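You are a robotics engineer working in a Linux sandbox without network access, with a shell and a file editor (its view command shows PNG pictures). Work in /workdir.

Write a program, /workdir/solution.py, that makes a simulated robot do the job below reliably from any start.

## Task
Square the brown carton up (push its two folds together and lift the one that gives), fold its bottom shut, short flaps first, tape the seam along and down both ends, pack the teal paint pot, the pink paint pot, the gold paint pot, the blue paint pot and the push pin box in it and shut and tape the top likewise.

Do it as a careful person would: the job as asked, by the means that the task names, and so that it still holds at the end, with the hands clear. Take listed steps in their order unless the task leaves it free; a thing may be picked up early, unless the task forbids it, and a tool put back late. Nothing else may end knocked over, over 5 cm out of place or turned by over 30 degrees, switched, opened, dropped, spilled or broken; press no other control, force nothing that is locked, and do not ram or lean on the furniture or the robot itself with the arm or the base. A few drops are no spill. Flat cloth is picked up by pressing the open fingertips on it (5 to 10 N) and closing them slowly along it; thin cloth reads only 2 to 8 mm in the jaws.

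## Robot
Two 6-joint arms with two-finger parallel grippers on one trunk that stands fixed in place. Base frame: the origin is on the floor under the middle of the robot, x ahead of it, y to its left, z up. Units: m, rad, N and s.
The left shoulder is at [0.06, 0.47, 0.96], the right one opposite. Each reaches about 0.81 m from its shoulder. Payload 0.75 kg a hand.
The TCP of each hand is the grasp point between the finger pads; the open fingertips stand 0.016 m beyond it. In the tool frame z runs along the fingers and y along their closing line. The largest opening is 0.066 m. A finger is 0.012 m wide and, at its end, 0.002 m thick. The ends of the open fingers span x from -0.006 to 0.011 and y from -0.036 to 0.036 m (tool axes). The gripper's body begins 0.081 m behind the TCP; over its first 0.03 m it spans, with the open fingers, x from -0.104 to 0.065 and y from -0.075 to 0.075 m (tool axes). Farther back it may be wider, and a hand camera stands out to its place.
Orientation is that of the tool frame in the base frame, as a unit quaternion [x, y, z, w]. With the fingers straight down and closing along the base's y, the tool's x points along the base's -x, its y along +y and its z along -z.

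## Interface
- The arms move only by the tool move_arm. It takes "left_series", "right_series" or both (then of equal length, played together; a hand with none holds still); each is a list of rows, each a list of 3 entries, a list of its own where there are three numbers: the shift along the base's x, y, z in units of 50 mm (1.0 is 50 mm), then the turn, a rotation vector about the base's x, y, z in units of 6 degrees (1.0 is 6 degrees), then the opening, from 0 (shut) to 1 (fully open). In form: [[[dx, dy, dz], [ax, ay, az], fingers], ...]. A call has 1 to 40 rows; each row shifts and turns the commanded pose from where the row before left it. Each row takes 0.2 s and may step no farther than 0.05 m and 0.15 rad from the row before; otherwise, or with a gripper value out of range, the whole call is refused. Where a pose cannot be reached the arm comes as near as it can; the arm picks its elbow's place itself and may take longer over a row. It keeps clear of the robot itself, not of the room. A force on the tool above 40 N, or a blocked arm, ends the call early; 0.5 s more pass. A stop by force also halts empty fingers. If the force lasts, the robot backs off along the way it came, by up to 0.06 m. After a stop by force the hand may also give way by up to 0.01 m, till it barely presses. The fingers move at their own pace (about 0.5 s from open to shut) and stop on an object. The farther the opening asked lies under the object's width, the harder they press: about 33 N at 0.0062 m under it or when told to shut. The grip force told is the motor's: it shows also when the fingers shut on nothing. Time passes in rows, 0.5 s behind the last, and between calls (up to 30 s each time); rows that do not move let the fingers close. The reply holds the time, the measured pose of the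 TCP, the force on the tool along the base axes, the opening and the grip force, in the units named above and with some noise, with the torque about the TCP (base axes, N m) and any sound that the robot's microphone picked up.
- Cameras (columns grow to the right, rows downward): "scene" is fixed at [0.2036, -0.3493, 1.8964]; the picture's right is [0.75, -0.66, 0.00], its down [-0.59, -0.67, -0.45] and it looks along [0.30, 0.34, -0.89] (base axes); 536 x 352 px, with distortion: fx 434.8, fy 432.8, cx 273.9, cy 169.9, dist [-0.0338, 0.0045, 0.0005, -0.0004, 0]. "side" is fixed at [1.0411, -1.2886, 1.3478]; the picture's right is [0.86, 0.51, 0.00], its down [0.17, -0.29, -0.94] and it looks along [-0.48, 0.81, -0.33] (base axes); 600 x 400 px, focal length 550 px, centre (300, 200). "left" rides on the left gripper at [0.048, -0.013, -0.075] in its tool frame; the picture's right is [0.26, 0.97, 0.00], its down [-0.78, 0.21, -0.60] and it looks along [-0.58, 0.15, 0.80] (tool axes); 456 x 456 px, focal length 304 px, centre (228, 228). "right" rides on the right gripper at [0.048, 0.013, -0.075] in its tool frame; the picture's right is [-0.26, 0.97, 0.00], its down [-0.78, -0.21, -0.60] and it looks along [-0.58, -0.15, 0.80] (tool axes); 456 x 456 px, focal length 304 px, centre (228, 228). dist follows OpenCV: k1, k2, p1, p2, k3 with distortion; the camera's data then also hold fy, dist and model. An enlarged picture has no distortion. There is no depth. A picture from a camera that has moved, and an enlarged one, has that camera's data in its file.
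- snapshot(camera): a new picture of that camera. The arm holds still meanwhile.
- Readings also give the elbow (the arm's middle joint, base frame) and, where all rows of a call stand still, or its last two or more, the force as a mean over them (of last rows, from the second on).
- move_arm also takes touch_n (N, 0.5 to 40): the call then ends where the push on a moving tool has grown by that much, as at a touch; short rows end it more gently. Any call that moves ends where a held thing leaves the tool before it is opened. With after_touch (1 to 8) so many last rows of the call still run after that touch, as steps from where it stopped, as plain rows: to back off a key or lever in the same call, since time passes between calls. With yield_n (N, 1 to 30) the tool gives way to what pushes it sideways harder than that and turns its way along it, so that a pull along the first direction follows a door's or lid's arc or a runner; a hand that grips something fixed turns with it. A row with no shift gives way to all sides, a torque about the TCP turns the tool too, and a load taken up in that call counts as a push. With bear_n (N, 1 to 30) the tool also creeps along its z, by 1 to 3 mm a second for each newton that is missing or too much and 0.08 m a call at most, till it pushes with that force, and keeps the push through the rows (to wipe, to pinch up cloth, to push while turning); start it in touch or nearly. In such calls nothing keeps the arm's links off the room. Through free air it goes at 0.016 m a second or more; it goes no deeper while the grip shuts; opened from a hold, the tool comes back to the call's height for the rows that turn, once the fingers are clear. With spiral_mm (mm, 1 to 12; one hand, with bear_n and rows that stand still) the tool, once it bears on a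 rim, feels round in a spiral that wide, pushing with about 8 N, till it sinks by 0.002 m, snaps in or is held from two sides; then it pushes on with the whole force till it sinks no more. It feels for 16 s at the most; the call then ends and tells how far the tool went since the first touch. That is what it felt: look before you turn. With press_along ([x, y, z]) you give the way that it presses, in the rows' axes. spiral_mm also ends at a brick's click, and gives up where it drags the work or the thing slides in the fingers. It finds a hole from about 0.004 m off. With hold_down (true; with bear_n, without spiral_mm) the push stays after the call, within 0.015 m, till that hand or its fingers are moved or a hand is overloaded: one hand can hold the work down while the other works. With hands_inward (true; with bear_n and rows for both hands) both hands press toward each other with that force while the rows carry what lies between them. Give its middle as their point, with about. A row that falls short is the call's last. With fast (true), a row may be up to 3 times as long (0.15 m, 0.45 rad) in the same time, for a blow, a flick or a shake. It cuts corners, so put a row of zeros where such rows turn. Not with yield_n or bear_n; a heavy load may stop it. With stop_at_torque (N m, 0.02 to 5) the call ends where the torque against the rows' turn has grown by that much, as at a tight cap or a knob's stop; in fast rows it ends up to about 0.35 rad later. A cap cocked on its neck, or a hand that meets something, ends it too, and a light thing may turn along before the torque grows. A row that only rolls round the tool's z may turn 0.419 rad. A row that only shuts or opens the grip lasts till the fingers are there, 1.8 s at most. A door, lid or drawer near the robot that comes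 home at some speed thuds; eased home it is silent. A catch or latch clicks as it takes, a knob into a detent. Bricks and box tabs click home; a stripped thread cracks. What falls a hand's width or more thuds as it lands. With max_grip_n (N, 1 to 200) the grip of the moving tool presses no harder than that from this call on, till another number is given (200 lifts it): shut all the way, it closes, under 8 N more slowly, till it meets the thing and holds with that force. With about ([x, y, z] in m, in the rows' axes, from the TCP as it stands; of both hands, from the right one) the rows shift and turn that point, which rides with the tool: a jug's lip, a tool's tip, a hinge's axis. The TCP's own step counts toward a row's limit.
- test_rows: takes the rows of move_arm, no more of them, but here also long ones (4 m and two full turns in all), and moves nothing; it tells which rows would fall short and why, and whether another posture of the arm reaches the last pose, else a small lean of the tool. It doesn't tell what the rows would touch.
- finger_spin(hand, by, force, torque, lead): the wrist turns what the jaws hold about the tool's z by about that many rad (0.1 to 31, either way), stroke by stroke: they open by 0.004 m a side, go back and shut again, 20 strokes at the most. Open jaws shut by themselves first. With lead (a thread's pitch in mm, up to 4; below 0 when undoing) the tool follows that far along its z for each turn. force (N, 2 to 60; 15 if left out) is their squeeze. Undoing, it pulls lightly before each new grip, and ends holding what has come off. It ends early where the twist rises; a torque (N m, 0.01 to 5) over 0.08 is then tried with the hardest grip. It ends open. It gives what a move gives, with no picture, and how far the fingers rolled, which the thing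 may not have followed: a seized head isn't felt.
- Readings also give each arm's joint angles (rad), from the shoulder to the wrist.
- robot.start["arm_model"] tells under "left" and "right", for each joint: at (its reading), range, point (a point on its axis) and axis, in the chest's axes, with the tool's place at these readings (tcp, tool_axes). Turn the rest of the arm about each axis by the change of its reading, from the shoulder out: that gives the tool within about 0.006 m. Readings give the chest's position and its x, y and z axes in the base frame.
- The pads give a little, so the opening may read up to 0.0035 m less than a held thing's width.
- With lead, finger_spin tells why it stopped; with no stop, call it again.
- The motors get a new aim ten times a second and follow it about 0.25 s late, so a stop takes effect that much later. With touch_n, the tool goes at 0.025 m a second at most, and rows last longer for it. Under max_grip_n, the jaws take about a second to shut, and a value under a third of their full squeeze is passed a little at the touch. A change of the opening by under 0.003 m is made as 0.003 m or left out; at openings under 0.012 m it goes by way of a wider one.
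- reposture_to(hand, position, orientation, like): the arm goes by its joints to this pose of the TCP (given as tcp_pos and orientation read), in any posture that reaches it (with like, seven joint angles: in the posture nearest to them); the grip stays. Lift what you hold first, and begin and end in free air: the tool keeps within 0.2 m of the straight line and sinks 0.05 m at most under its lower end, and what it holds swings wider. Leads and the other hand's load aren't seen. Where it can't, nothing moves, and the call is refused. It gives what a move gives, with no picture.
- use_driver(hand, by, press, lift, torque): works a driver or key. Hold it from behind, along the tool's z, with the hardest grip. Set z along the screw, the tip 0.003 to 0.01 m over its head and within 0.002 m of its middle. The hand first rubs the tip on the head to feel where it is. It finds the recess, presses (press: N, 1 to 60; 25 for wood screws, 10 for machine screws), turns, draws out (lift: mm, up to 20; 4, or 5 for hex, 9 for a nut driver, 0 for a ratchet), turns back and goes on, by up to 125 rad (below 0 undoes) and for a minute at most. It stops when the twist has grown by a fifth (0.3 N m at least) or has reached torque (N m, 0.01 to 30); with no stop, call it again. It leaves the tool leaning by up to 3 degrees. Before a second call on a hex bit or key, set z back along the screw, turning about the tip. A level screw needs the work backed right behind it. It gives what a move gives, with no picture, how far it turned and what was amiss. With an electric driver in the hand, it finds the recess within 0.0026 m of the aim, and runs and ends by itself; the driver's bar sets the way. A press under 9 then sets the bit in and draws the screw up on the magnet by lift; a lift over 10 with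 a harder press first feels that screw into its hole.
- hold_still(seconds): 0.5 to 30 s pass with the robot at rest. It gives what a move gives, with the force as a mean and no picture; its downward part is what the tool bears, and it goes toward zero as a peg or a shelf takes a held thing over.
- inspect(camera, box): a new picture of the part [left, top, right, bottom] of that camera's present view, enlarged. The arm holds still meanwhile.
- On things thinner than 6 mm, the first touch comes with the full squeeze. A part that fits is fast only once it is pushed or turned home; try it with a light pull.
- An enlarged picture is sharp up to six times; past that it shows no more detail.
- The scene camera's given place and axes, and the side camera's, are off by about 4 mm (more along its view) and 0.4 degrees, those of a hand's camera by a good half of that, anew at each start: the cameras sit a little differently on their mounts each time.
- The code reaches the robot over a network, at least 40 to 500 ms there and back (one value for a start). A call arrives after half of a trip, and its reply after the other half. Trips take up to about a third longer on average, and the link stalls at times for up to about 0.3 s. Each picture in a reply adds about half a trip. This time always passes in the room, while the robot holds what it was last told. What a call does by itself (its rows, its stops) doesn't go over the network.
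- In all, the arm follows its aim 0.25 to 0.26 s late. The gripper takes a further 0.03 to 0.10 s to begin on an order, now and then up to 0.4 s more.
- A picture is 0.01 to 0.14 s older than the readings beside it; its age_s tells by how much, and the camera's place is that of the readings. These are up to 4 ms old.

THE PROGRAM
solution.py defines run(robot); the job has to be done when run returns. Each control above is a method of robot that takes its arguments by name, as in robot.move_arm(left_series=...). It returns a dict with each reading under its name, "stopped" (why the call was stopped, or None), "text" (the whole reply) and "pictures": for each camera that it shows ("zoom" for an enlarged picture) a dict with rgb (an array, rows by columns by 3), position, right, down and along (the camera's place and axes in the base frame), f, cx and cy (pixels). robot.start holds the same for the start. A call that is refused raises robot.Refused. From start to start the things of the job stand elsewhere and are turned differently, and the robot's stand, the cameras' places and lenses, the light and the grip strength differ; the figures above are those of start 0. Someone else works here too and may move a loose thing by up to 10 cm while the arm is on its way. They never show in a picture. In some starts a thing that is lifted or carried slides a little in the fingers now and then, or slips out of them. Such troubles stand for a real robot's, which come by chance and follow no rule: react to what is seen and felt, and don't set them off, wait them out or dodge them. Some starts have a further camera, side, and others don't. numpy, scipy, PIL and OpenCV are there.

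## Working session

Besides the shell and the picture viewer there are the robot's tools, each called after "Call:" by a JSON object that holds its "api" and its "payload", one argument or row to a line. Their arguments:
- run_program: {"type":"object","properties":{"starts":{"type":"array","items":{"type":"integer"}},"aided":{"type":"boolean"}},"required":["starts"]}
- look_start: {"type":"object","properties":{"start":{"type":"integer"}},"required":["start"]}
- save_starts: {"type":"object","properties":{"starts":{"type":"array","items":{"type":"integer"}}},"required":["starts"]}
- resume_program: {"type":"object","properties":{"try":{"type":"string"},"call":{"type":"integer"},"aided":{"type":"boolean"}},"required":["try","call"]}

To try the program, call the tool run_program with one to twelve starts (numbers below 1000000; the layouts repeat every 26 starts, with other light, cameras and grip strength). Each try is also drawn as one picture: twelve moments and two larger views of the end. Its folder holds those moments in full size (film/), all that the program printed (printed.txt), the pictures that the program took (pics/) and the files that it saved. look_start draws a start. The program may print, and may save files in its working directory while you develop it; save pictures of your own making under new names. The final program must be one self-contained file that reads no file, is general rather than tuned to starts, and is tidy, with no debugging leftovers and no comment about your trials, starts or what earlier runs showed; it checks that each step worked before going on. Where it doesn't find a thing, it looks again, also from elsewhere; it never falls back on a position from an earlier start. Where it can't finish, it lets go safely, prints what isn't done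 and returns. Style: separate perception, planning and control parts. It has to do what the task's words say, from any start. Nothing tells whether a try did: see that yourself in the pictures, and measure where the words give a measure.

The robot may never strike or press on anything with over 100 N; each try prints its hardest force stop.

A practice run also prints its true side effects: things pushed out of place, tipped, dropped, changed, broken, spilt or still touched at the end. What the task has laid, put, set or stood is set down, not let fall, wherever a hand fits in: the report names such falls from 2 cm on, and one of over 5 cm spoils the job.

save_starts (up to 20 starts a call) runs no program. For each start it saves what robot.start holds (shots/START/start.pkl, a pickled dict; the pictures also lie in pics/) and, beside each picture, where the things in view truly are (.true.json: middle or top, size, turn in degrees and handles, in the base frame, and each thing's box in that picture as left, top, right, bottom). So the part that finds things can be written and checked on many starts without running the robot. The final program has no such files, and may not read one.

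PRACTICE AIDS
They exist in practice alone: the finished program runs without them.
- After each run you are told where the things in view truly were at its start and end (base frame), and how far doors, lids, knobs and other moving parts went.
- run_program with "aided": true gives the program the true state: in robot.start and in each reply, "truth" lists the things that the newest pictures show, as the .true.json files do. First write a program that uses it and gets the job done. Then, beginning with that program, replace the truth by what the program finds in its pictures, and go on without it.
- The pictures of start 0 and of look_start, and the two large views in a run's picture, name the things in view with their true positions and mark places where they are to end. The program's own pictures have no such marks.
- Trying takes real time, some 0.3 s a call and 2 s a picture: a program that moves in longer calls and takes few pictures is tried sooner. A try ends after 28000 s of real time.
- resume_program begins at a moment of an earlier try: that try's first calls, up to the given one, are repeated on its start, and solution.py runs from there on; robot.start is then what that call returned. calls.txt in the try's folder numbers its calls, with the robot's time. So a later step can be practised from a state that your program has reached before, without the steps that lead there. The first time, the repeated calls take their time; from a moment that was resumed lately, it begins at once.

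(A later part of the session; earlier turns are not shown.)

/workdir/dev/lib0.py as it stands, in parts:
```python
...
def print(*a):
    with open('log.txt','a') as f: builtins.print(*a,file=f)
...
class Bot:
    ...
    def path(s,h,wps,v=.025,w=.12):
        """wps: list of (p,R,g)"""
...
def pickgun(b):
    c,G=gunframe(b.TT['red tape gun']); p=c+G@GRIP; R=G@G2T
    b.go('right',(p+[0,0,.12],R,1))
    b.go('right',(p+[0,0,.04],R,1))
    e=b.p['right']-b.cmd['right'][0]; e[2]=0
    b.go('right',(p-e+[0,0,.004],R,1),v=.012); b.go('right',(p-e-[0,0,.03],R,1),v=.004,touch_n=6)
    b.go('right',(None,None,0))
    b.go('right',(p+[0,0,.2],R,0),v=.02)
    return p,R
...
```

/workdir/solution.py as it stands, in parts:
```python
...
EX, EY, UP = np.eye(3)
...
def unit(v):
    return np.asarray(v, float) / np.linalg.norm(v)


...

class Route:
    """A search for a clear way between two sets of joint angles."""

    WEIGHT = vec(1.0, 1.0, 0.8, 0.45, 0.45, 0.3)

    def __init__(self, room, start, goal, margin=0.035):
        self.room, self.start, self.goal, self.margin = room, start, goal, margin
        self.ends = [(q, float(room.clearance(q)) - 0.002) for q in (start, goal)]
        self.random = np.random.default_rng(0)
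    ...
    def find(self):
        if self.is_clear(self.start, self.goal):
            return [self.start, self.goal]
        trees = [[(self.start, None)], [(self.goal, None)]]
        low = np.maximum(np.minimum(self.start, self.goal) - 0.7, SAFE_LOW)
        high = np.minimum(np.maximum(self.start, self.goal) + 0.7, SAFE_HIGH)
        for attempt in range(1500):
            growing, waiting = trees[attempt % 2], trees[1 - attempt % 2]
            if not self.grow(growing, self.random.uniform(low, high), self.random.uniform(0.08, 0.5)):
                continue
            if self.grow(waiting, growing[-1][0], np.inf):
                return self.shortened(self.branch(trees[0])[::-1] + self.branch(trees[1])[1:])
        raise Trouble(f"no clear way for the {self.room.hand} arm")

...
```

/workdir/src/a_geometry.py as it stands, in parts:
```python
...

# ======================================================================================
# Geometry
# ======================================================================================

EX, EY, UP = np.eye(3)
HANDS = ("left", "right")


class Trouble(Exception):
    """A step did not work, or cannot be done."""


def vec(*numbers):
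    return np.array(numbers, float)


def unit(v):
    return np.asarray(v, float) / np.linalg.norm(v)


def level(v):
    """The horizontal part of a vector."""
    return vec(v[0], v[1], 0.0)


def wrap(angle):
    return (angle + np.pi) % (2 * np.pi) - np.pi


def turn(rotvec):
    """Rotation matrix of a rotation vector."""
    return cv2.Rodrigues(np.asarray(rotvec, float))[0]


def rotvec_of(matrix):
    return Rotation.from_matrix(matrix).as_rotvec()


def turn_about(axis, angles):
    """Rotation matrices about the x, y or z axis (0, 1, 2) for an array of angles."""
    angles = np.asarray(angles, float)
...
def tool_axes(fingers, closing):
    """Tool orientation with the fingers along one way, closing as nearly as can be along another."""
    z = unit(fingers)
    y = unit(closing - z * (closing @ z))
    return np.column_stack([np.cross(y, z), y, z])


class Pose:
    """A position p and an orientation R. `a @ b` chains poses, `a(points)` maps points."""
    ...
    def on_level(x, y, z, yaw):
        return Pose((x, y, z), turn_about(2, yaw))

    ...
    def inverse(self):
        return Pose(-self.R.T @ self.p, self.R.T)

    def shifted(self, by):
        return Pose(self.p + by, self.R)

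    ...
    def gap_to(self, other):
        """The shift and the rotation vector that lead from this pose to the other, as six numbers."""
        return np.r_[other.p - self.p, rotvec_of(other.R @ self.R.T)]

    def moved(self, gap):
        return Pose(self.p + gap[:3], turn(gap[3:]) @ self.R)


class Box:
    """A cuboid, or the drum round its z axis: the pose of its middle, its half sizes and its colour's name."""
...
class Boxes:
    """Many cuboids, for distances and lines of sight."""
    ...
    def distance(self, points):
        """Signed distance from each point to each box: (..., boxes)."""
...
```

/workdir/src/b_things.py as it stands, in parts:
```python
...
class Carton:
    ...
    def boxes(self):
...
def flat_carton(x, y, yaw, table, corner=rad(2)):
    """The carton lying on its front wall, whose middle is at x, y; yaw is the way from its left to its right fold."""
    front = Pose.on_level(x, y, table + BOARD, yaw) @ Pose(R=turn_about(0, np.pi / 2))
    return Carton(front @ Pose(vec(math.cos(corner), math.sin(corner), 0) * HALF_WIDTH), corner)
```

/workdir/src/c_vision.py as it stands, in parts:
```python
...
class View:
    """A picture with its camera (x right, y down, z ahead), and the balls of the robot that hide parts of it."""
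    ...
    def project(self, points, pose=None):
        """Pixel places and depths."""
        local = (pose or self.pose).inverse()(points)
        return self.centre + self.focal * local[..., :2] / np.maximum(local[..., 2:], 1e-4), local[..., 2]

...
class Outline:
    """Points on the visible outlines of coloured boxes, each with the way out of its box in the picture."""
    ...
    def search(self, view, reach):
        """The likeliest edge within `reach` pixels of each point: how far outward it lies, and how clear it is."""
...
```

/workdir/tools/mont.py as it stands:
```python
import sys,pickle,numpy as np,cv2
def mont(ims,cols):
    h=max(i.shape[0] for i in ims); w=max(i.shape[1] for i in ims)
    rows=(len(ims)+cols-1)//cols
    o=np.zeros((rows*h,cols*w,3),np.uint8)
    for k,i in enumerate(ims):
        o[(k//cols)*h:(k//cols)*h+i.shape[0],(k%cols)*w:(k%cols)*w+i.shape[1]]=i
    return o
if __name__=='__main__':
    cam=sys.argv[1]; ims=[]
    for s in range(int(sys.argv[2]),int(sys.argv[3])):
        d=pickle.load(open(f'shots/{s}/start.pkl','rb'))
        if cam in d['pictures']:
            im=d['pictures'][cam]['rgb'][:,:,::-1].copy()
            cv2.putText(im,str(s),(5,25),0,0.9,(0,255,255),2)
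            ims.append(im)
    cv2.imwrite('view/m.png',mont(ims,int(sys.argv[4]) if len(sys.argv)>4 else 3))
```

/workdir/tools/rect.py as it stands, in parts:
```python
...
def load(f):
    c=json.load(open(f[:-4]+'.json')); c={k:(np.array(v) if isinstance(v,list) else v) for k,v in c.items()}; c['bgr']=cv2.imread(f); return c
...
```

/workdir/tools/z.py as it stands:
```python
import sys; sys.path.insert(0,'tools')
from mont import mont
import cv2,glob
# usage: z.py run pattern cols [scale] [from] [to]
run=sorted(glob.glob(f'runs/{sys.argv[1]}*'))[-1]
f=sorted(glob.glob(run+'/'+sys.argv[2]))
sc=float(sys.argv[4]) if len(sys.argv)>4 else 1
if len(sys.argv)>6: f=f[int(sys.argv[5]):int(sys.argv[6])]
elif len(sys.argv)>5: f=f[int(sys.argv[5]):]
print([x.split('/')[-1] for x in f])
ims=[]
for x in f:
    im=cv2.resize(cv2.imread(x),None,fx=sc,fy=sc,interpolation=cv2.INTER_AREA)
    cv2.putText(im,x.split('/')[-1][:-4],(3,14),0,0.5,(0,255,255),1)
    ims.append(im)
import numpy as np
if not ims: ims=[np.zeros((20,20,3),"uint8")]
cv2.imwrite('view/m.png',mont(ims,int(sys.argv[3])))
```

View /workdir/view/m.png

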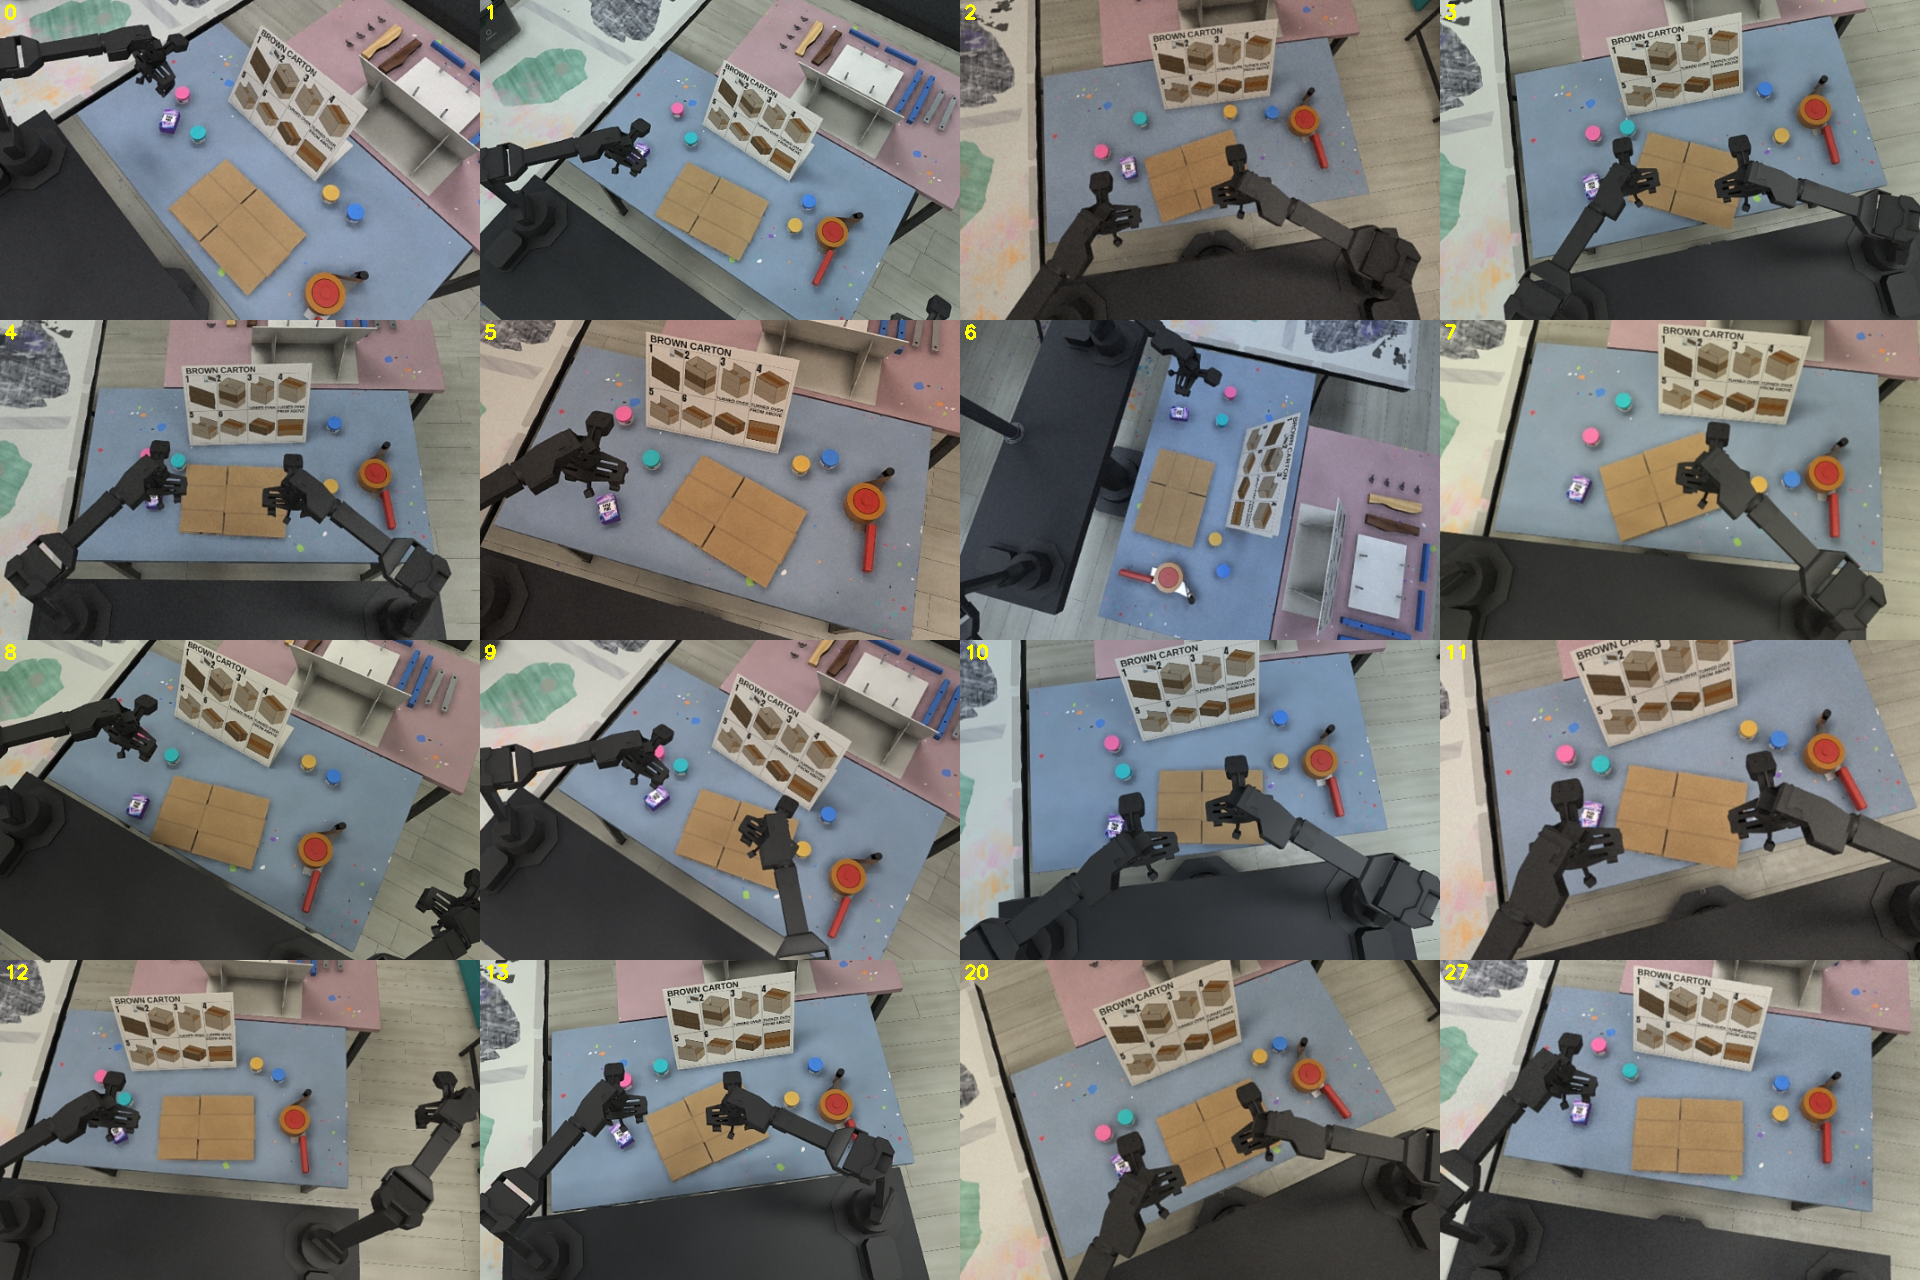

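```bash
cd /workdir; mkdir -p old; cp -r src old/src_v0; python - <<'EOF'
s=open('src/a_geometry.py').read()
i=s.index('# ======================================================================================\n# The robot\'s build')
head=s[:i]
tail='''# ======================================================================================
# The robot's build
# ======================================================================================

SHOULDER = {"left": vec(0.06, 0.47, 0.96), "right": vec(0.06, -0.47, 0.96)}
UPPER_ARM, FOREARM, HAND_LENGTH = vec(0.06, 0, 0.30), 0.30, 0.20
JOINT_AXES = (2, 1, 1, 2, 1, 2)
SAFE_LOW, SAFE_HIGH = vec(-2.0, -1.5, 0.42, -3.0, 0.25, -3.02), vec(2.0, 1.17, 2.75, 3.0, 2.15, 3.02)
FULL_OPENING = 0.066
FINGERTIP = 0.015
DECK = Box.between("deck", Pose(), (-0.35, -0.8, 0.75), (0.18, 0.8, 0.833))


def finger_balls(opening):
    """Balls (x, y, z, radius) in the tool frame that fill the two fingers."""
    balls = []
    for depth in (0.003, 0.012, 0.024, 0.038, 0.054, 0.070, 0.086):
        radius = min(max(0.002, 0.001 + 0.21 * depth), 0.015)
        across = min(0.006 + 0.34 * depth, 0.030) - radius
        for side, x in itertools.product((-1, 1), (-across, 0, across)):
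            balls.append((x + 0.002, side * (opening / 2 + radius * 0.8), FINGERTIP - depth, radius))
    return np.array(balls)


FINGER_BALLS = len(finger_balls(0))
PALM_BALLS = np.array(
    [(x, y, -0.093, 0.016) for x in (-0.022, 0.016) for y in np.linspace(-0.062, 0.062, 6)]
    + [(0, 0, -0.128, 0.038), (0, 0, -0.165, 0.036), (0, 0, -0.2, 0.04), (0.048, 0, -0.087, 0.02)]
    + [(-0.088, y, z, 0.026) for y in (-0.007, 0.007) for z in (-0.114, -0.128)] + [(-0.05, 0, -0.14, 0.024)])
FOREARM_BALLS = np.array([(0, 0, 0.05 * (i + 1), r) for i, r in enumerate((0.05, 0.035, 0.035, 0.046, 0.048))])
UPPER_ARM_BALLS = np.array([(0, 0, z, 0.045) for z in (0.08, 0.15, 0.22, 0.29)] + [(0.06, 0, 0.3, 0.065)])
NO_LOAD = np.zeros((0, 4))


def joint_margin(q):
    """How far the joints keep inside their range, and from the stretched arm and the straight wrist."""
    return np.minimum(q - SAFE_LOW, SAFE_HIGH - q).min(-1)


class Linkage:
    """One arm's geometry. `error` holds how far its joints' zeros (6), its shoulder (3) and its camera (6) are off."""

    DOUBT = np.r_[0.012, 0.008, 0.008, 0.04, 0.025, 0.04, [0.004] * 3, [0.0025] * 3, [0.004] * 3]

    def __init__(self, hand, error=np.zeros(15)):
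        self.zero, self.shoulder, self.camera_error = error[:6], SHOULDER[hand] + error[6:9], error[9:]

    def chain(self, q):
        """For joint readings (..., 6): the orientation behind each joint, and the elbow, the wrist and the TCP."""
        q = q + self.zero
        frames = list(itertools.accumulate((turn_about(a, q[..., i]) for i, a in enumerate(JOINT_AXES)), np.matmul))
        elbow = self.shoulder + frames[1] @ UPPER_ARM
        wrist = elbow + frames[2][..., 2] * FOREARM
        return frames, elbow, wrist, wrist + frames[5][..., 2] * HAND_LENGTH

    def pose(self, q):
        frames, _, _, tcp = self.chain(q)
        return Pose(tcp, frames[5])

    def joints(self, poses):
        """Joint readings (n, 6) for poses, elbow up and wrist bent the usual way; NaN where out of reach."""
        R = np.array([pose.R for pose in poses])
        x, y, z = (np.array([pose.p for pose in poses]) - R[..., 2] * HAND_LENGTH - self.shoulder).T
        upper, crank = math.hypot(UPPER_ARM[0], UPPER_ARM[2]), math.atan2(UPPER_ARM[0], UPPER_ARM[2])
        cosine = (x * x + y * y + z * z - upper ** 2 - FOREARM ** 2) / (2 * upper * FOREARM)
        bend = np.arccos(np.where(np.abs(cosine) <= 1, cosine, np.nan))
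        waist = np.arctan2(y, x)
        lift = np.arctan2(np.hypot(x, y), z) - np.arctan2(FOREARM * np.sin(bend), upper + FOREARM * cosine)
        M = np.swapaxes(turn_about(2, waist) @ turn_about(1, lift + bend), -1, -2) @ R
        return wrap(np.column_stack([waist, lift - crank, bend + crank, np.arctan2(M[:, 1, 2], M[:, 0, 2]),
                                     np.arccos(np.clip(M[:, 2, 2], -1, 1)), np.arctan2(M[:, 2, 1], -M[:, 2, 0])]) - self.zero)

    def track(self, poses):
        """Joint readings along a row of poses, or None where the arm cannot follow it in one sweep."""
        q = self.joints(poses)
        return q if joint_margin(q).min() >= 0 and np.abs(np.diff(q, axis=0)).max(initial=0) < 2.5 else None

    def balls(self, q, opening, load=NO_LOAD):
        """Middles (..., n, 3) and radii (n) of balls that fill the fingers, a load, the palm and the arm, in order."""
        frames, elbow, _, tcp = self.chain(q)
        parts = [(np.vstack([finger_balls(opening), load, PALM_BALLS]), frames[5], tcp),
                 (FOREARM_BALLS, frames[2], elbow), (UPPER_ARM_BALLS, frames[1], self.shoulder)]
        middles = [balls[:, :3] @ np.swapaxes(R, -1, -2) + origin[..., None, :] for balls, R, origin in parts]
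        return np.concatenate(middles, -2), np.concatenate([balls[:, 3] for balls, _, _ in parts])

    def sag(self, q, weight):
        """How far the soft joints give under the arm's own weight and a load of that many newtons."""
        frames, elbow, wrist, tcp = self.chain(q)
        weights = ((1, 7.8, 0.7 * elbow + 0.3 * self.shoulder), (2, 7.2, 0.37 * elbow + 0.63 * wrist),
                   (4, 6.4, 0.55 * wrist + 0.45 * tcp), (4, weight, tcp))
        torques = np.zeros(np.shape(q))
        for last, newtons, place in weights:
            for i, pivot in enumerate((self.shoulder, self.shoulder, elbow, wrist, wrist)[:last + 1]):
                torques[..., i] += (frames[i][..., JOINT_AXES[i]] * np.cross(place - pivot, -UP * newtons)).sum(-1)
        return torques * (0, 0.0032, 0.0028, 0.013, 0.008, 0)
'''
open('src/a_geometry.py','w').write(head+tail)
EOF
cat > src/e_planning.py <<'EOF'


# ======================================================================================
# Planning: where an arm may go
# ======================================================================================

def between(start, end, step=0.02, step_angle=0.1):
    """Poses on the straight way from one pose (left out) to another."""
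    gap = start.gap_to(end)
    count = max(1, math.ceil(max(np.linalg.norm(gap[:3]) / step, np.linalg.norm(gap[3:]) / step_angle) - 1e-6))
    return [start.moved(gap * (i + 1) / count) for i in range(count)]


def through(poses, step=0.02, step_angle=0.1):
    """Poses on the straight ways through a row of poses."""
    return [poses[0]] + [p for a, b in zip(poses, poses[1:]) for p in between(a, b, step, step_angle)]


def ball_gap(one, other):
    """The least distance between two sets of balls (middles, radii); the middles may have leading axes."""
    squares = ((one[0] ** 2).sum(-1)[..., :, None] + (other[0] ** 2).sum(-1)[..., None, :]
               - 2 * one[0] @ np.swapaxes(other[0], -1, -2))
    return (np.sqrt(np.maximum(squares, 0)) - one[1][:, None] - other[1]).min((-1, -2))


class Room:
    """What one arm, with its opening and its load, has to keep clear of.

    The fingers and the load may meet the boxes whose names are in `touching`.
    """

    def __init__(self, linkage, opening, boxes, other_arm=None, load=NO_LOAD, touching=()):
        self.linkage, self.opening, self.load, self.other_arm = linkage, opening, load, other_arm
        self.boxes = Boxes(boxes)
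        self.touched = np.array([box.name in touching for box in self.boxes.list], bool)

    def balls(self, q):
        return self.linkage.balls(q, self.opening, self.load)

    def clearance(self, q):
        """The least gap at each set of joint readings."""
        middles, radii = self.balls(q)
        gaps = self.boxes.distance(middles) - radii[:, None]
        gaps[..., :FINGER_BALLS + len(self.load), self.touched] = np.inf
        least = gaps.min((-1, -2))
        hand, upper = FINGER_BALLS + len(self.load) + len(PALM_BALLS), len(UPPER_ARM_BALLS)
        least = np.minimum(least, ball_gap((middles[..., :hand, :], radii[:hand]), (middles[..., -upper:, :], radii[-upper:])))
        if self.other_arm is not None:
            least = np.minimum(least, ball_gap((middles, radii), self.other_arm) - 0.005)
        return least


EOF
python - <<'EOF'
s=open('/workdir/old/src_v0/e_planning.py').read()
r=s[s.index('class Route:'):].replace('raise Trouble(f"no clear way for the {self.room.hand} arm")','raise Trouble("no clear way for the arm")')
open('/workdir/src/e_planning.py','a').write(r)
EOF
cat > src/g_control.py <<'EOF'


# ======================================================================================
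# Control: moving the arms and taking pictures
# ======================================================================================

FRICTION = vec(0.0040, 0.0095, 0.0055, 0.0025, 0.0015, 0.005)     # how far each joint trails its command
ROW_SHIFT, ROW_TURN = 0.05, rad(6)


class Blocked(Trouble):
    """A move ended early."""


def camera_pose(picture):
    return Pose(picture["position"], np.column_stack([picture["right"], picture["down"], picture["along"]]))


class Arm:
    """One arm: its readings, what it was last told, and how to tell it so that it gets where it should."""

    def __init__(self, hand, start):
        self.hand = hand
        self.nominal = self.linkage = Linkage(hand)
        self.read(start)
        self.mount = self.reading.inverse() @ camera_pose(start["pictures"][hand])
        self.opening, self.load, self.weight = min(self.width, FULL_OPENING), NO_LOAD, 0.0
        self.rest()

    def read(self, reply):
        side, angles = -1 if self.hand == "left" else 1, reply[self.hand + "_joint angles"]
        self.q = vec(side * angles[0], angles[1], angles[3], side * angles[4], angles[5], side * angles[6])
        self.reading = Pose(reply[self.hand + "_tcp_pos"], Rotation.from_quat(reply[self.hand + "_orientation"]).as_matrix())
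        self.width, self.force = reply[self.hand + "_width"], vec(*reply[self.hand + "_wrist_force"])

    def rest(self):
        """After a stop the robot aims at where the tool is."""
        self.aim, self.goal, self.heading, self.bias = self.reading, self.q, np.zeros(6), np.zeros(6)

    @property
    def pose(self):
        return self.linkage.pose(self.q)

    @property
    def target(self):
        return self.linkage.pose(self.goal)

    @property
    def balls(self):
        return self.linkage.balls(self.q, self.width, self.load)

    def aims_for(self, track, pressing):
        """The poses to command along a joint track, allowing for the joints' sag and, in free air, their friction."""
        aims = []
        for q in track:
            if not pressing:
                self.heading = np.clip(self.heading + (q - self.goal) / 0.003, -1, 1)
            self.goal = q
            told = q - self.nominal.sag(q, self.weight) + FRICTION * self.heading + self.bias
            aims.append(self.nominal.pose(told))
        return aims

    def rows_for(self, aims):
        rows = []
        for aim in aims:
            gap, self.aim = self.aim.gap_to(aim), aim
            rows.append([(gap[:3] / ROW_SHIFT).tolist(), (gap[3:] / ROW_TURN).tolist(), self.opening / FULL_OPENING])
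        return rows


class Rig:
    """The robot's two arms and its cameras."""

    def __init__(self, robot):
        self.robot, self.sounds = robot, []
        self.arms = {hand: Arm(hand, robot.start) for hand in HANDS}
        self.left, self.right = (self.arms[hand] for hand in HANDS)
        self.scene, self.scene_error = robot.start["pictures"]["scene"], np.zeros(6)

    def other(self, arm):
        return self.left if arm is self.right else self.right

    def call(self, name, **arguments):
        try:
            reply = getattr(self.robot, name)(**arguments)
        except self.robot.Refused as refusal:
            raise Trouble(f"{name} was refused: {refusal}")
        for arm in self.arms.values():
            if arm.hand + "_tcp_pos" in reply:
                arm.read(reply)
        self.sounds += [line for line in reply["text"].splitlines() if line.startswith("heard")]
        return reply

    def anchor(self, arm):
        """Makes the robot's aim known again, by sending the arm to where it is."""
        pose = arm.reading
        self.call("reposture_to", hand=arm.hand, position=pose.p.tolist(), orientation=Rotation.from_matrix(pose.R).as_quat().tolist())
        arm.rest()
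        arm.aim = pose

    def play(self, tracks, pressing=False, **options):
        """Plays joint tracks of equal length, one for each arm that moves."""
        aims = {arm: [arm.aim] + arm.aims_for(track, pressing) for arm, track in tracks.items()}
        rows = {arm: [] for arm in aims}
        for i in range(1, len(next(iter(aims.values())))):
            gaps = {arm: poses[i - 1].gap_to(poses[i]) for arm, poses in aims.items()}
            parts = max(len(between(poses[i - 1], poses[i], 0.048, 0.145)) for poses in aims.values())
            for arm, poses in aims.items():
                rows[arm] += arm.rows_for([poses[i - 1].moved(gaps[arm] * (k + 1) / parts) for k in range(parts)])
        for first in range(0, len(next(iter(rows.values()))), 40):
            reply = self.call("move_arm", **{arm.hand + "_series": r[first:first + 40] for arm, r in rows.items()}, **options)
            short = [f"{key}: {value}" for key, value in reply.items() if "out of reach" in key]
            if reply["stopped"] or short:
                for arm in self.arms.values():
                    arm.rest()
                raise Blocked(reply["stopped"] or short[0])

    def follow(self, ways, step=0.02, step_angle=0.1, **options):
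        """Moves arms together on straight ways through their poses, of which each has equally many."""
        ways = {arm: [arm.target] + list(poses) for arm, poses in ways.items()}
        fine = {arm: [] for arm in ways}
        for i in range(1, len(next(iter(ways.values())))):
            parts = max(len(between(poses[i - 1], poses[i], step, step_angle)) for poses in ways.values())
            for arm, poses in ways.items():
                gap = poses[i - 1].gap_to(poses[i])
                fine[arm] += [poses[i - 1].moved(gap * (k + 1) / parts) for k in range(parts)]
        tracks = {arm: arm.linkage.joints(poses) for arm, poses in fine.items()}
        for arm, track in tracks.items():
            if not (joint_margin(track).min() > -0.035 and np.abs(np.diff([arm.goal, *track], axis=0)).max() < 2.5):
                raise Trouble(f"the {arm.hand} arm cannot follow that way")
        self.play(tracks, **options)

    def shift(self, arm, by, step=0.02, **options):
        self.follow({arm: [arm.target.shifted(by)]}, step, **options)

    def settle(self, *arms, within=0.001):
        """Corrects arms in free air until they are where they were sent."""
        for _ in range(4):
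            gaps = {arm: arm.pose.gap_to(arm.target) * (1, 1, 1, 0.1, 0.1, 0.1) for arm in arms}
            off = [arm for arm in arms if np.abs(gaps[arm]).max() > within]
            if not off:
                return
            for arm in off:
                arm.bias = np.clip(arm.bias + arm.goal - arm.q, -0.04, 0.04)
            self.play({arm: [arm.goal] for arm in off})

    def grip(self, openings, force=200):
        """Opens or shuts grippers where they stand."""
        for arm, opening in openings.items():
            arm.opening = opening
        self.play({arm: [arm.goal] * 2 for arm in openings}, max_grip_n=force)

    def wait(self, seconds):
        self.call("hold_still", seconds=seconds)

    def hiding(self):
        return tuple(np.concatenate(part) for part in zip(*(arm.linkage.balls(arm.q, arm.width) for arm in self.arms.values())))

    def hand_view(self, arm):
        picture = self.call("snapshot", camera=arm.hand)["pictures"][arm.hand]
        middles, radii = self.hiding()
        pose = arm.pose @ arm.mount.moved(arm.linkage.camera_error)
        apart = np.linalg.norm(middles - pose.p, axis=1) > radii + 0.012
        return View(picture, pose, (middles[apart], radii[apart]))

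    def scene_view(self, middle=None, radius=0.0):
        """The scene camera's whole picture, or an enlarged part round a point."""
        whole = View(self.scene, camera_pose(self.scene).moved(self.scene_error))
        low, high = np.zeros(2), whole.size
        if middle is not None:
            pixel, depth = whole.project(middle)
            reach = max(radius * whole.focal / depth, 30)
            low, high = np.clip(pixel - reach, 0, whole.size - 40), np.clip(pixel + reach, 40, whole.size)
        picture = self.call("inspect", camera="scene", box=[int(v) for v in (*low, *high)])["pictures"]["zoom"]
        return View(picture, camera_pose(picture).moved(self.scene_error), self.hiding())
EOF
cat > tools/dv.py <<'EOF'
"""helpers for offline work with the sources"""
import sys,pickle,json,glob,time,os
sys.path.insert(0,'/workdir/tools')
from mont import mont
for f in sorted(glob.glob('/workdir/src/*.py')): exec(compile(open(f).read(),f,'exec'))
np.set_printoptions(precision=3,suppress=True,linewidth=200)
campose=camera_pose
def truths(s):
    T={}
    for f in glob.glob(f'/workdir/shots/{s}/pics/*.true.json'):
        for t in json.load(open(f))['things']: T[t['name']]=t
    return T
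def drawfit(view,cam,boxes,im=None,gain=1.2):
    im=np.clip(view.rgb[...,::-1]*255*gain,0,255).astype('uint8').copy() if im is None else im
    o=Outline(view,cam,boxes)
    if len(o.index):
        off,cl=o.search(view,np.full(len(o.index),4.))
        for p,i,d,c in zip(o.pixels,o.inner,off,cl):
            cv2.circle(im,tuple(int(round(v*8)) for v in p),10,((255,128,0) if i else (0,255,0)) if abs(d)<2 and c>.15 else (0,0,255),-1,cv2.LINE_AA,3)
    return im
EOF
python - <<'EOF'
exec(open('/workdir/tools/dv.py').read())
import pickle
t,D=pickle.load(open('/workdir/runs/067_start20/calib.pkl','rb')); P=D[0][1]; print({k:(v if k!='rgb' else v.shape) for k,v in P.items()})
st=pickle.load(open('/workdir/shots/20/start.pkl','rb')); print({k:(v if k!='rgb' else v.shape) for k,v in st['pictures']['scene'].items()})
for f in glob.glob('/workdir/runs/066_start20/pics/30[14]_zoom.json'): print(open(f).read()[:600])
L=Linkage('right',np.random.normal(size=15)*.02); q=vec(.3,.2,1.2,.4,1.,2.); print(L.joints([L.pose(q)]),L.sag(q,0))
EOF
grep -h heard runs/066_start20/log.txt | head -3
```

```text
{'position': array([0.269, 0.07 , 1.801]), 'right': array([-0.399, -0.917,  0.   ]), 'down': array([-0.891,  0.387, -0.237]), 'along': array([ 0.217, -0.094, -0.972]), 'f': 343.6, 'cx': 273.6, 'cy': 169.5, 'age_s': 0.015, 'rgb': (351, 536, 3)}
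{'position': array([0.269, 0.07 , 1.801]), 'right': array([-0.399, -0.917,  0.   ]), 'down': array([-0.891,  0.387, -0.237]), 'along': array([ 0.217, -0.094, -0.972]), 'f': 355.3, 'cx': 273.9, 'cy': 169.9, 'fy': 353.7, 'dist': array([-0.034,  0.004,  0.001, -0.   ,  0.   ]), 'model': 'radial', 'age_s': 0.043, 'rgb': (352, 536, 3)}
{"position": [0.2096, 0.782, 1.2451], "right": [-0.9628, -0.2702, 0.0], "down": [-0.1154, 0.4112, -0.9042], "along": [0.2443, -0.8706, -0.427], "f": 1695.4, "cx": 156.2, "cy": 228.1, "age_s": 0.044}
{"position": [0.2689, 0.0697, 1.8007], "right": [-0.3986, -0.9171, 0.0], "down": [-0.8911, 0.3873, -0.2366], "along": [0.217, -0.0943, -0.9716], "f": 975.1, "cx": 249.7, "cy": 104.5, "age_s": 0.028}
[[0.3 0.2 1.2 0.4 1.  2. ]] [ 0.     0.019  0.01  -0.002  0.003  0.   ]
   TXT ['heard: rip']
   TXT ['heard: rip']
   TXT ['heard: snap']
```

```bash
cd /workdir; cat > tools/cal6.py <<'EOF'
exec(open('/workdir/tools/dv.py').read())
def farthest(Q,n):
    pick=[int(np.abs(Q[:,3]).argmax())]
    while len(pick)<n: pick.append(int(np.min([np.linalg.norm((Q-Q[k])*(2,1,1,1,1,.4),axis=1) for k in pick],0).argmax()))
    return pick
def calib(D,sel,rounds=10):
    views=[View(D[0][1],campose(D[0][1]))]; info=[]
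    for h,P,r,g,d in sel:
        side=-1 if h=='left' else 1; a=r[h+'_joint angles']; q=vec(side*a[0],a[1],a[3],side*a[4],a[5],side*a[6]); N=Linkage(h)
        views.append(View(P,campose(P),tuple(x[:FINGER_BALLS] for x in N.balls(q,.066)))); info.append((h,q,N.pose(q).inverse()@campose(P)))
    def model(x):
        L={'left':Linkage('left',x[10:25]),'right':Linkage('right',x[25:40])}
        return Boxes(flat_carton(*x[:4]).boxes()),[views[0].pose.moved(x[4:10])]+[L[h].pose(q)@M.moved(L[h].camera_error) for h,q,M in info]
    t=time.time()
    f=Fit(views,model,np.r_[.433,-.0-.025+.047,rad(-89),.745,np.zeros(36)],np.r_[.01,.01,.03,.01,[.004]*3,[.007]*3,Linkage.DOUBT,Linkage.DOUBT],rounds)
    return f,time.time()-t
for s in (20,14,15):
    t,D=pickle.load(open(f'runs/067_start{s}/calib.pkl','rb'))
    ref,dt=calib(D,D[1:],12); print(s,'all',round(dt,1),ref.share,(ref.x[:10]*1e3).round(1)); print((ref.x[10:].reshape(2,15)*1e3).round(1))
    for n in (4,6,8):
        sel=[]
        for h in HANDS:
            E=[e for e in D[1:] if e[0]==h]; sel+=[E[k] for k in farthest(np.array([e[3] for e in E]),n)]
        f,dt=calib(D,sel)
        # errors of TCP in the carton's frame
        G=Pose.on_level(*ref.x[[0,1,3,2]])@Pose.on_level(*f.x[[0,1,3,2]]).inverse(); out=[]
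        rng=np.random.default_rng(0)
        for h,k,sg in (('left',10,1),('right',25,-1)):
            A,B=Linkage(h,ref.x[k:k+15]),Linkage(h,f.x[k:k+15])
            for c in ((.42,-.04,.87),(.5,.35*sg,.76)):
                q=A.joints([Pose(c+rng.normal(size=3)*.05,tool_axes(-UP+level(rng.normal(size=3))*.7,rng.normal(size=3))) for i in range(200)]); q=q[joint_margin(q)>0]
                e=np.array([A.pose(a).gap_to(G@B.pose(a)) for a in q]); out.append(np.sqrt((e**2).mean(0))*1e3)
        print('  ',n,round(dt,1),round(f.share,2),(f.x[:4]*1e3).round(1),*[o[:3].round(1) for o in out],np.max([o[3:] for o in out]).round(0))
EOF
python tools/cal6.py
```

```text
20 all 3.9 0.9716679968076616 [  429.6    23.2 -1568.    741.4    -0.9    -0.5    -0.8    -1.2     3.4    -0.2]
[[  8.5  -5.7   3.1 -29.3  15.   31.7   3.4   0.1   0.5   1.5  -2.   -1.9   4.5  -2.    0.5]
 [ 16.5  -0.3   4.3 -57.3 -15.7   1.9  -2.    0.2   0.8   0.7  -0.5   1.1   4.8   1.9   0. ]]
   4 0.6 0.99 [  430.8    22.8 -1571.    741.1] [0.8 0.3 0.3] [2.1 0.9 0.2] [0.1 0.1 0. ] [0.3 0.1 0. ] 2.0
   6 0.8 0.98 [  430.4    22.9 -1570.5   740.9] [0.7 0.2 0.6] [1.8 0.6 0.6] [0.1 0.1 0.1] [0.4 0.2 0.2] 2.0
   8 1.0 0.98 [  430.2    22.9 -1568.6   741. ] [0.3 0.4 0.6] [0.7 0.7 0.6] [0.2 0.1 0. ] [0.2 0.1 0.1] 1.0
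14 all 3.9 0.9713721618953604 [  433.3    26.7 -1564.6   743.4    -1.     -1.6     0.6    -6.      2.9     0.1]
[[ 15.6  -7.6  -6.2 -58.1   2.6 -72.1   2.5   4.3  -0.2   0.5   0.4  -1.2  -0.   -3.6  -0.8]
 [  1.9  -1.   -5.8  22.8 -33.8  10.2  -1.5  -3.5  -0.2   0.3  -2.2  -2.3   1.1   2.3   0.4]]
   4 0.6 0.98 [  434.7    25.  -1563.3   742.7] [0.7 0.7 0.8] [1.2 0.9 0.7] [0.6 1.3 0.4] [2.4 1.3 0.7] 4.0
   6 0.8 0.99 [  434.8    25.7 -1563.2   743. ] [0.5 0.5 0.4] [1.  0.7 0.4] [0.5 0.7 0.2] [1.8 0.4 0.3] 3.0
   8 1.0 0.98 [  434.5    26.1 -1565.2   743.2] [0.6 0.4 0.5] [1.4 0.8 0.4] [0.2 0.2 0.2] [0.6 0.1 0.2] 1.0
15 all 3.9 0.9783251231527094 [  428.     24.2 -1573.8   741.3    -0.3     0.6    -0.8     3.5     2.3     0.2]
[[-9.3  2.5 -3.3 18.8 -0.5 13.8 -1.2  0.1  0.2  0.2 -0.8  2.6  0.3 -0.2  0.2]
 [-5.1 -0.4 -0.3 12.9 28.  32.   2.3 -1.   1.2  0.3  2.1  1.1  0.5 -2.6  0.1]]
   4 0.6 0.99 [  428.4    24.4 -1570.5   742.1] [0.4 0.5 0.7] [1.1 0.8 0.7] [0.4 0.3 0.2] [1.8 0.3 0.2] 3.0
   6 0.8 0.98 [  428.2    24.  -1571.1   741.9] [0.3 0.3 0.4] [0.9 0.5 0.4] [0.2 0.4 0.4] [1.4 0.3 0.4] 2.0
   8 1.0 0.98 [  428.     24.4 -1572.2   741.5] [0.4 0.4 0.5] [0.8 0.6 0.5] [0.2 0.1 0.2] [0.7 0.1 0.2] 1.0
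```

```bash
cd /workdir; cat > dev/t1.py <<'EOF'
import pickle,builtins
np.set_printoptions(precision=1,suppress=True,linewidth=200)
def print(*a):
    with open('log.txt','a') as f: builtins.print(*a,file=f)
def run(robot):
    rig=Rig(robot); T={}
    boxes=[DECK,Box.between('table',Pose(),(.2,-.7,.6),(.9,.7,.80)),Box.between('leaf',Pose(),(.66,-.2,.7),(.9,.35,1.02))]
    def err(a,tag): print(tag,a.hand,(a.target.gap_to(a.pose)*1e3),(a.q-a.goal)*1e3)
    def go(a,pose):
        g=a.linkage.joints([pose])[0]
        way=Route(Room(a.linkage,.066,boxes,rig.other(a).balls),a.goal,g).find()
        tr=[x for p,q in zip(way,way[1:]) for x in np.linspace(p,q,int(np.abs(p-q).max()/.07)+2)[1:]]
        rig.play({a:tr}); err(a,'travel')
    for a in rig.arms.values(): rig.anchor(a); err(a,'anchor')
    for a,s in ((rig.left,1),(rig.right,-1)): go(a,Pose((.3,.62*s,1.05),tool_axes(-UP,EY)))
    v=rig.scene_view(); V=[('scene',v.rgb,v.pose.p,v.pose.R,v.focal,v.centre)]
    for t in robot.start['truth']+rig.call('snapshot',camera='scene')['truth']: T[t['name']]=t
    for a,n,d in ((rig.right,'red tape gun',.3),(rig.right,'gold paint pot',.17),(rig.left,'push pin box',.17),(rig.left,'teal paint pot',.17)):
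        c=vec(*T[n]['centre']); u=unit(level(c-a.linkage.shoulder))
        for lean in (0.35,1.0):
            R=tool_axes(-UP+u*lean,np.cross(UP,u)); cam=R@a.mount.R
            ray=cam@unit(vec(0,-.25,1)); pose=Pose(c-ray*d-R@a.mount.p,R)
            if a.linkage.track([pose]) is None: print('no',n,lean); continue
            go(a,pose); rig.settle(a); err(a,'settled'); rig.hand_view(a)
        rig.scene_view(c,d*.6)
    a=rig.right; go(a,Pose((.42,-.1,.95),tool_axes(-UP+vec(.3,.3,0),EY))); rig.settle(a); err(a,'settled')
    for d in ((0,0,-.05),(.02,0,0),(-.02,0,0),(0,.01,0),(0,-.03,0),(0,0,.004),(0,0,-.004),(0,0,.03)):
        rig.shift(a,vec(*d),.01); err(a,d)
    for s in (1,3,10): rig.wait(s); err(a,('wait',s))
    rig.settle(a); err(a,'settled')
    for s in (1,3,10): rig.wait(s); err(a,('wait',s))
    pickle.dump(T,open('T.pkl','wb'))
EOF
cat src/a_* src/b_* src/c_* src/e_* src/g_* dev/t1.py > solution.py; python -m py_compile solution.py
```

```text
(no output)
```

Call:
{"api": "run_program", "payload": {
  "starts": [20],
  "aided": true
}}

```text
start 20: the program ran to its end; ended at 93 s after 49 calls; force stops 0; side effects: none; picture: runs/068_start20/film.png
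truly, at the start (base frame, m): brown carton middle [0.43, 0.025, 0.742], turned -90.0 degrees; teal paint pot middle [0.59, 0.215, 0.76], turned -79.0 degrees; brown carton inside top [0.388, 0.025, 0.818], turned -90.0 degrees; pink paint pot middle [0.57, 0.3, 0.76], turned -76.0 degrees; gold paint pot middle [0.605, -0.285, 0.76], turned -99.0 degrees; blue paint pot middle [0.62, -0.37, 0.76], turned -103.0 degrees; push pin box middle [0.45, 0.28, 0.757], turned -87.0 degrees; brown carton back bottom flap middle [0.344, -0.125, 0.751], turned to 0.0 degrees (shut 90.0, open 0.0); brown carton back wall middle [0.43, -0.125, 0.751], turned to 178.0 degrees (shut 90.0, open 0.0); brown carton front bottom flap middle [0.344, 0.025, 0.742], turned to 0.0 degrees (shut 90.0, open 0.0); brown carton left bottom flap middle [0.348, 0.055, 0.748], turned to 0.0 degrees (shut 90.0, open 0.0); brown carton back top flap middle [0.516, -0.125, 0.751], turned to 0.0 degrees (shut 90.0, open 0.0); brown carton left wall middle [0.43, 0.055, 0.748], turned to 2.0 degrees (shut 90.0, open 0.0); brown carton front top flap middle [0.516, 0.025, 0.742], turned to 0.0 degrees (shut 90.0, open 0.0); brown carton left top flap middle [0.512, 0.055, 0.748], turned to 0.0 degrees (shut 90.0, open 0.0); red tape gun middle [0.442, -0.421, 0.769], turned 10.0 degrees
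truly, at the end (base frame, m): brown carton middle [0.43, 0.025, 0.742], turned -90.0 degrees; teal paint pot middle [0.59, 0.215, 0.76], turned -79.0 degrees; brown carton inside top [0.388, 0.025, 0.818], turned -90.0 degrees; pink paint pot middle [0.57, 0.3, 0.76], turned -76.0 degrees; gold paint pot middle [0.605, -0.285, 0.76], turned -99.0 degrees; blue paint pot middle [0.62, -0.37, 0.76], turned -103.0 degrees; push pin box middle [0.391, 0.207, 0.757], turned -91.0 degrees; brown carton back wall middle [0.43, -0.125, 0.751], turned to 178.0 degrees (shut 90.0, open 0.0); brown carton back bottom flap middle [0.344, -0.125, 0.751], turned to 0.0 degrees (shut 90.0, open 0.0); brown carton left top flap middle [0.512, 0.055, 0.748], turned to 0.0 degrees (shut 90.0, open 0.0); brown carton back top flap middle [0.516, -0.125, 0.751], turned to 0.0 degrees (shut 90.0, open 0.0); brown carton front top flap middle [0.516, 0.025, 0.742], turned to 0.0 degrees (shut 90.0, open 0.0); brown carton left wall middle [0.43, 0.055, 0.748], turned to 2.0 degrees (shut 90.0, open 0.0); brown carton front bottom flap middle [0.344, 0.025, 0.742], turned to 0.0 degrees (shut 90.0, open 0.0); brown carton left bottom flap middle [0.348, 0.055, 0.748], turned to 0.0 degrees (shut 90.0, open 0.0); red tape gun middle [0.442, -0.421, 0.769], turned 10.0 degrees
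truly, parts that move: brown carton back bottom flap turns from 90 (shut) to 0 (open) degrees: 0 at the start, 0 to 0 on the way, 0 at the end; brown carton back wall turns from 90 (shut) to 0 (open) degrees: 178 at the start, 178 to 178 on the way, 178 at the end; brown carton front bottom flap turns from 90 (shut) to 0 (open) degrees: 0 at the start, 0 to 0 on the way, 0 at the end; brown carton left bottom flap turns from 90 (shut) to 0 (open) degrees: 0 at the start, 0 to 0 on the way, 0 at the end; brown carton back top flap turns from 90 (shut) to 0 (open) degrees: 0 at the start, 0 to 0 on the way, 0 at the end; brown carton left wall turns from 90 (shut) to 0 (open) degrees: 2 at the start, 2 to 2 on the way, 2 at the end; brown carton front top flap turns from 90 (shut) to 0 (open) degrees: 0 at the start, 0 to 0 on the way, 0 at the end; brown carton left top flap turns from 90 (shut) to 0 (open) degrees: 0 at the start, 0 to 0 on the way, 0 at the end
```

```bash
cd /workdir; cat runs/068_start20/log.txt; python tools/z.py 068 'pics/0*[tm].png' 5 0.8 2
```

```text
anchor left [0. 0. 0. 0. 0. 0.] [0. 0. 0. 0. 0. 0.]
anchor right [0. 0. 0. 0. 0. 0.] [0. 0. 0. 0. 0. 0.]
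travel left [ 0.8  1.6  1.4 -0.7  1.2  2. ] [  3.4   5.6 -10.1  -0.    5.9   1.4]
travel right [ 2.  -0.7  1.1 -4.  -6.4  2. ] [ 1.6  1.6 -5.1  0.  -4.1 -0.4]
travel right [ 0.4  0.1  2.1 -0.5 -5.7 -0.6] [ 2.  -5.5 -2.6 -3.4  2.7  4.2]
settled right [ 0.2  0.1  0.9  0.7 -7.6 -2.2] [ 2.  -5.5  2.4 -3.4 -4.3  6.2]
no red tape gun 1.0
travel right [-1.7 -2.  -4.  -5.5  7.7  0. ] [-1.7  4.5  5.1 -3.1 -0.5 -0.1]
settled right [-1.  -1.2 -3.6 -4.4  2.7 -5.7] [ 0.3  4.5  5.1 -8.1 -5.5 10.9]
no gold paint pot 1.0
travel left [ 2.  -2.7  2.3  1.9 -2.1 -2.3] [ -5.7   0.8 -12.3   8.9  10.5 -10.4]
settled left [-0.1  1.6 -1.5  3.6  1.5  6.8] [  1.3   2.8   1.7  10.9  -1.5 -14.4]
no push pin box 1.0
travel left [  6.1   2.6   9.  -13.6 -24.4   9.8] [  9.6 -14.7  -0.2  -2.1 -13.    0.8]
settled left [ 0.2 -0.5  0.5  1.2  4.  -0.6] [-0.4  2.3 -7.2 -1.1  9.   0.8]
no teal paint pot 1.0
travel right [-3.8 -2.5 -1.3 -2.5 -0.5 -7.2] [  4.5 -11.8  22.1  -8.7  -8.7  15.7]
settled right [-0.1  0.8  0.3 -1.1 -1.7  4.7] [ 1.5  1.2 -2.9 -0.7  1.3 -3.3]
(0, 0, -0.05) right [ 3.  -0.6 -6.1 -7.9  4.3  4.5] [ -5.5  17.5  -8.4   2.6  -0.6 -12.2]
(0.02, 0, 0) right [  2.9  -3.6  -9.2 -14.    9.5  -0.4] [-8.8 19.1 -2.8 -0.   0.3 -9. ]
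(-0.02, 0, 0) right [  5.1  -2.5  -9.8 -14.1   8.    0.4] [-10.5  26.5 -11.4   0.6   0.4 -12.2]
(0, 0.01, 0) right [  5.2  -4.8  -8.5 -12.7   7.8  -2.2] [-14.2  19.   -4.1   2.6  -0.4 -14.2]
(0, -0.03, 0) right [  4.7  -2.3  -6.4 -10.    3.6   1.3] [ -9.7  19.   -9.1  -0.2  -0.3 -11.8]
(0, 0, 0.004) right [  3.   -4.9 -10.  -19.5  15.2   0.4] [-11.7  22.   -4.6   1.9   7.2 -14. ]
(0, 0, -0.004) right [ 4.9 -2.3 -5.2 -7.3  4.7  4.4] [-11.7  17.  -10.1   6.8   1.7 -20.8]
(0, 0, 0.03) right [  4.2  -3.9 -10.  -14.3  11.8   1.2] [-12.7  22.5  -3.5   4.7  -0.4 -17.1]
('wait', 1) right [  4.2  -3.9  -9.8 -15.   12.6   1.3] [-12.7  22.5  -4.5   4.7   1.6 -17.1]
('wait', 3) right [  4.7  -3.5  -8.1 -12.3   9.7   1.3] [-12.7  20.5  -6.5   4.7   1.6 -17.1]
('wait', 10) right [ 6.1 -3.9 -5.4 -9.5  4.   0. ] [-14.7  16.5  -8.5   2.7   1.6 -17.1]
settled right [ 0.1  0.6  0.3  3.  -1.7 -5.1] [ 1.3 -0.5  0.5 -2.3 -3.4  7.9]
('wait', 1) right [-0.3  1.1  1.3  6.6 -1.1 -3.4] [ 1.3 -2.5  0.5  2.7 -3.4  3.9]
('wait', 3) right [-1.1  1.1  0.6  5.3  0.4 -2.4] [ 2.3 -2.5  2.5  2.7 -3.4  3.9]
('wait', 10) right [-1.7  0.5  1.1  4.7 -0.2 -0.5] [ 2.3 -5.5  5.5  2.7 -3.4  1.9]
['007_zoom.png', '011_right.png', '012_zoom.png', '019_right.png', '020_zoom.png', '027_left.png', '028_zoom.png', '033_left.png', '034_zoom.png']
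```

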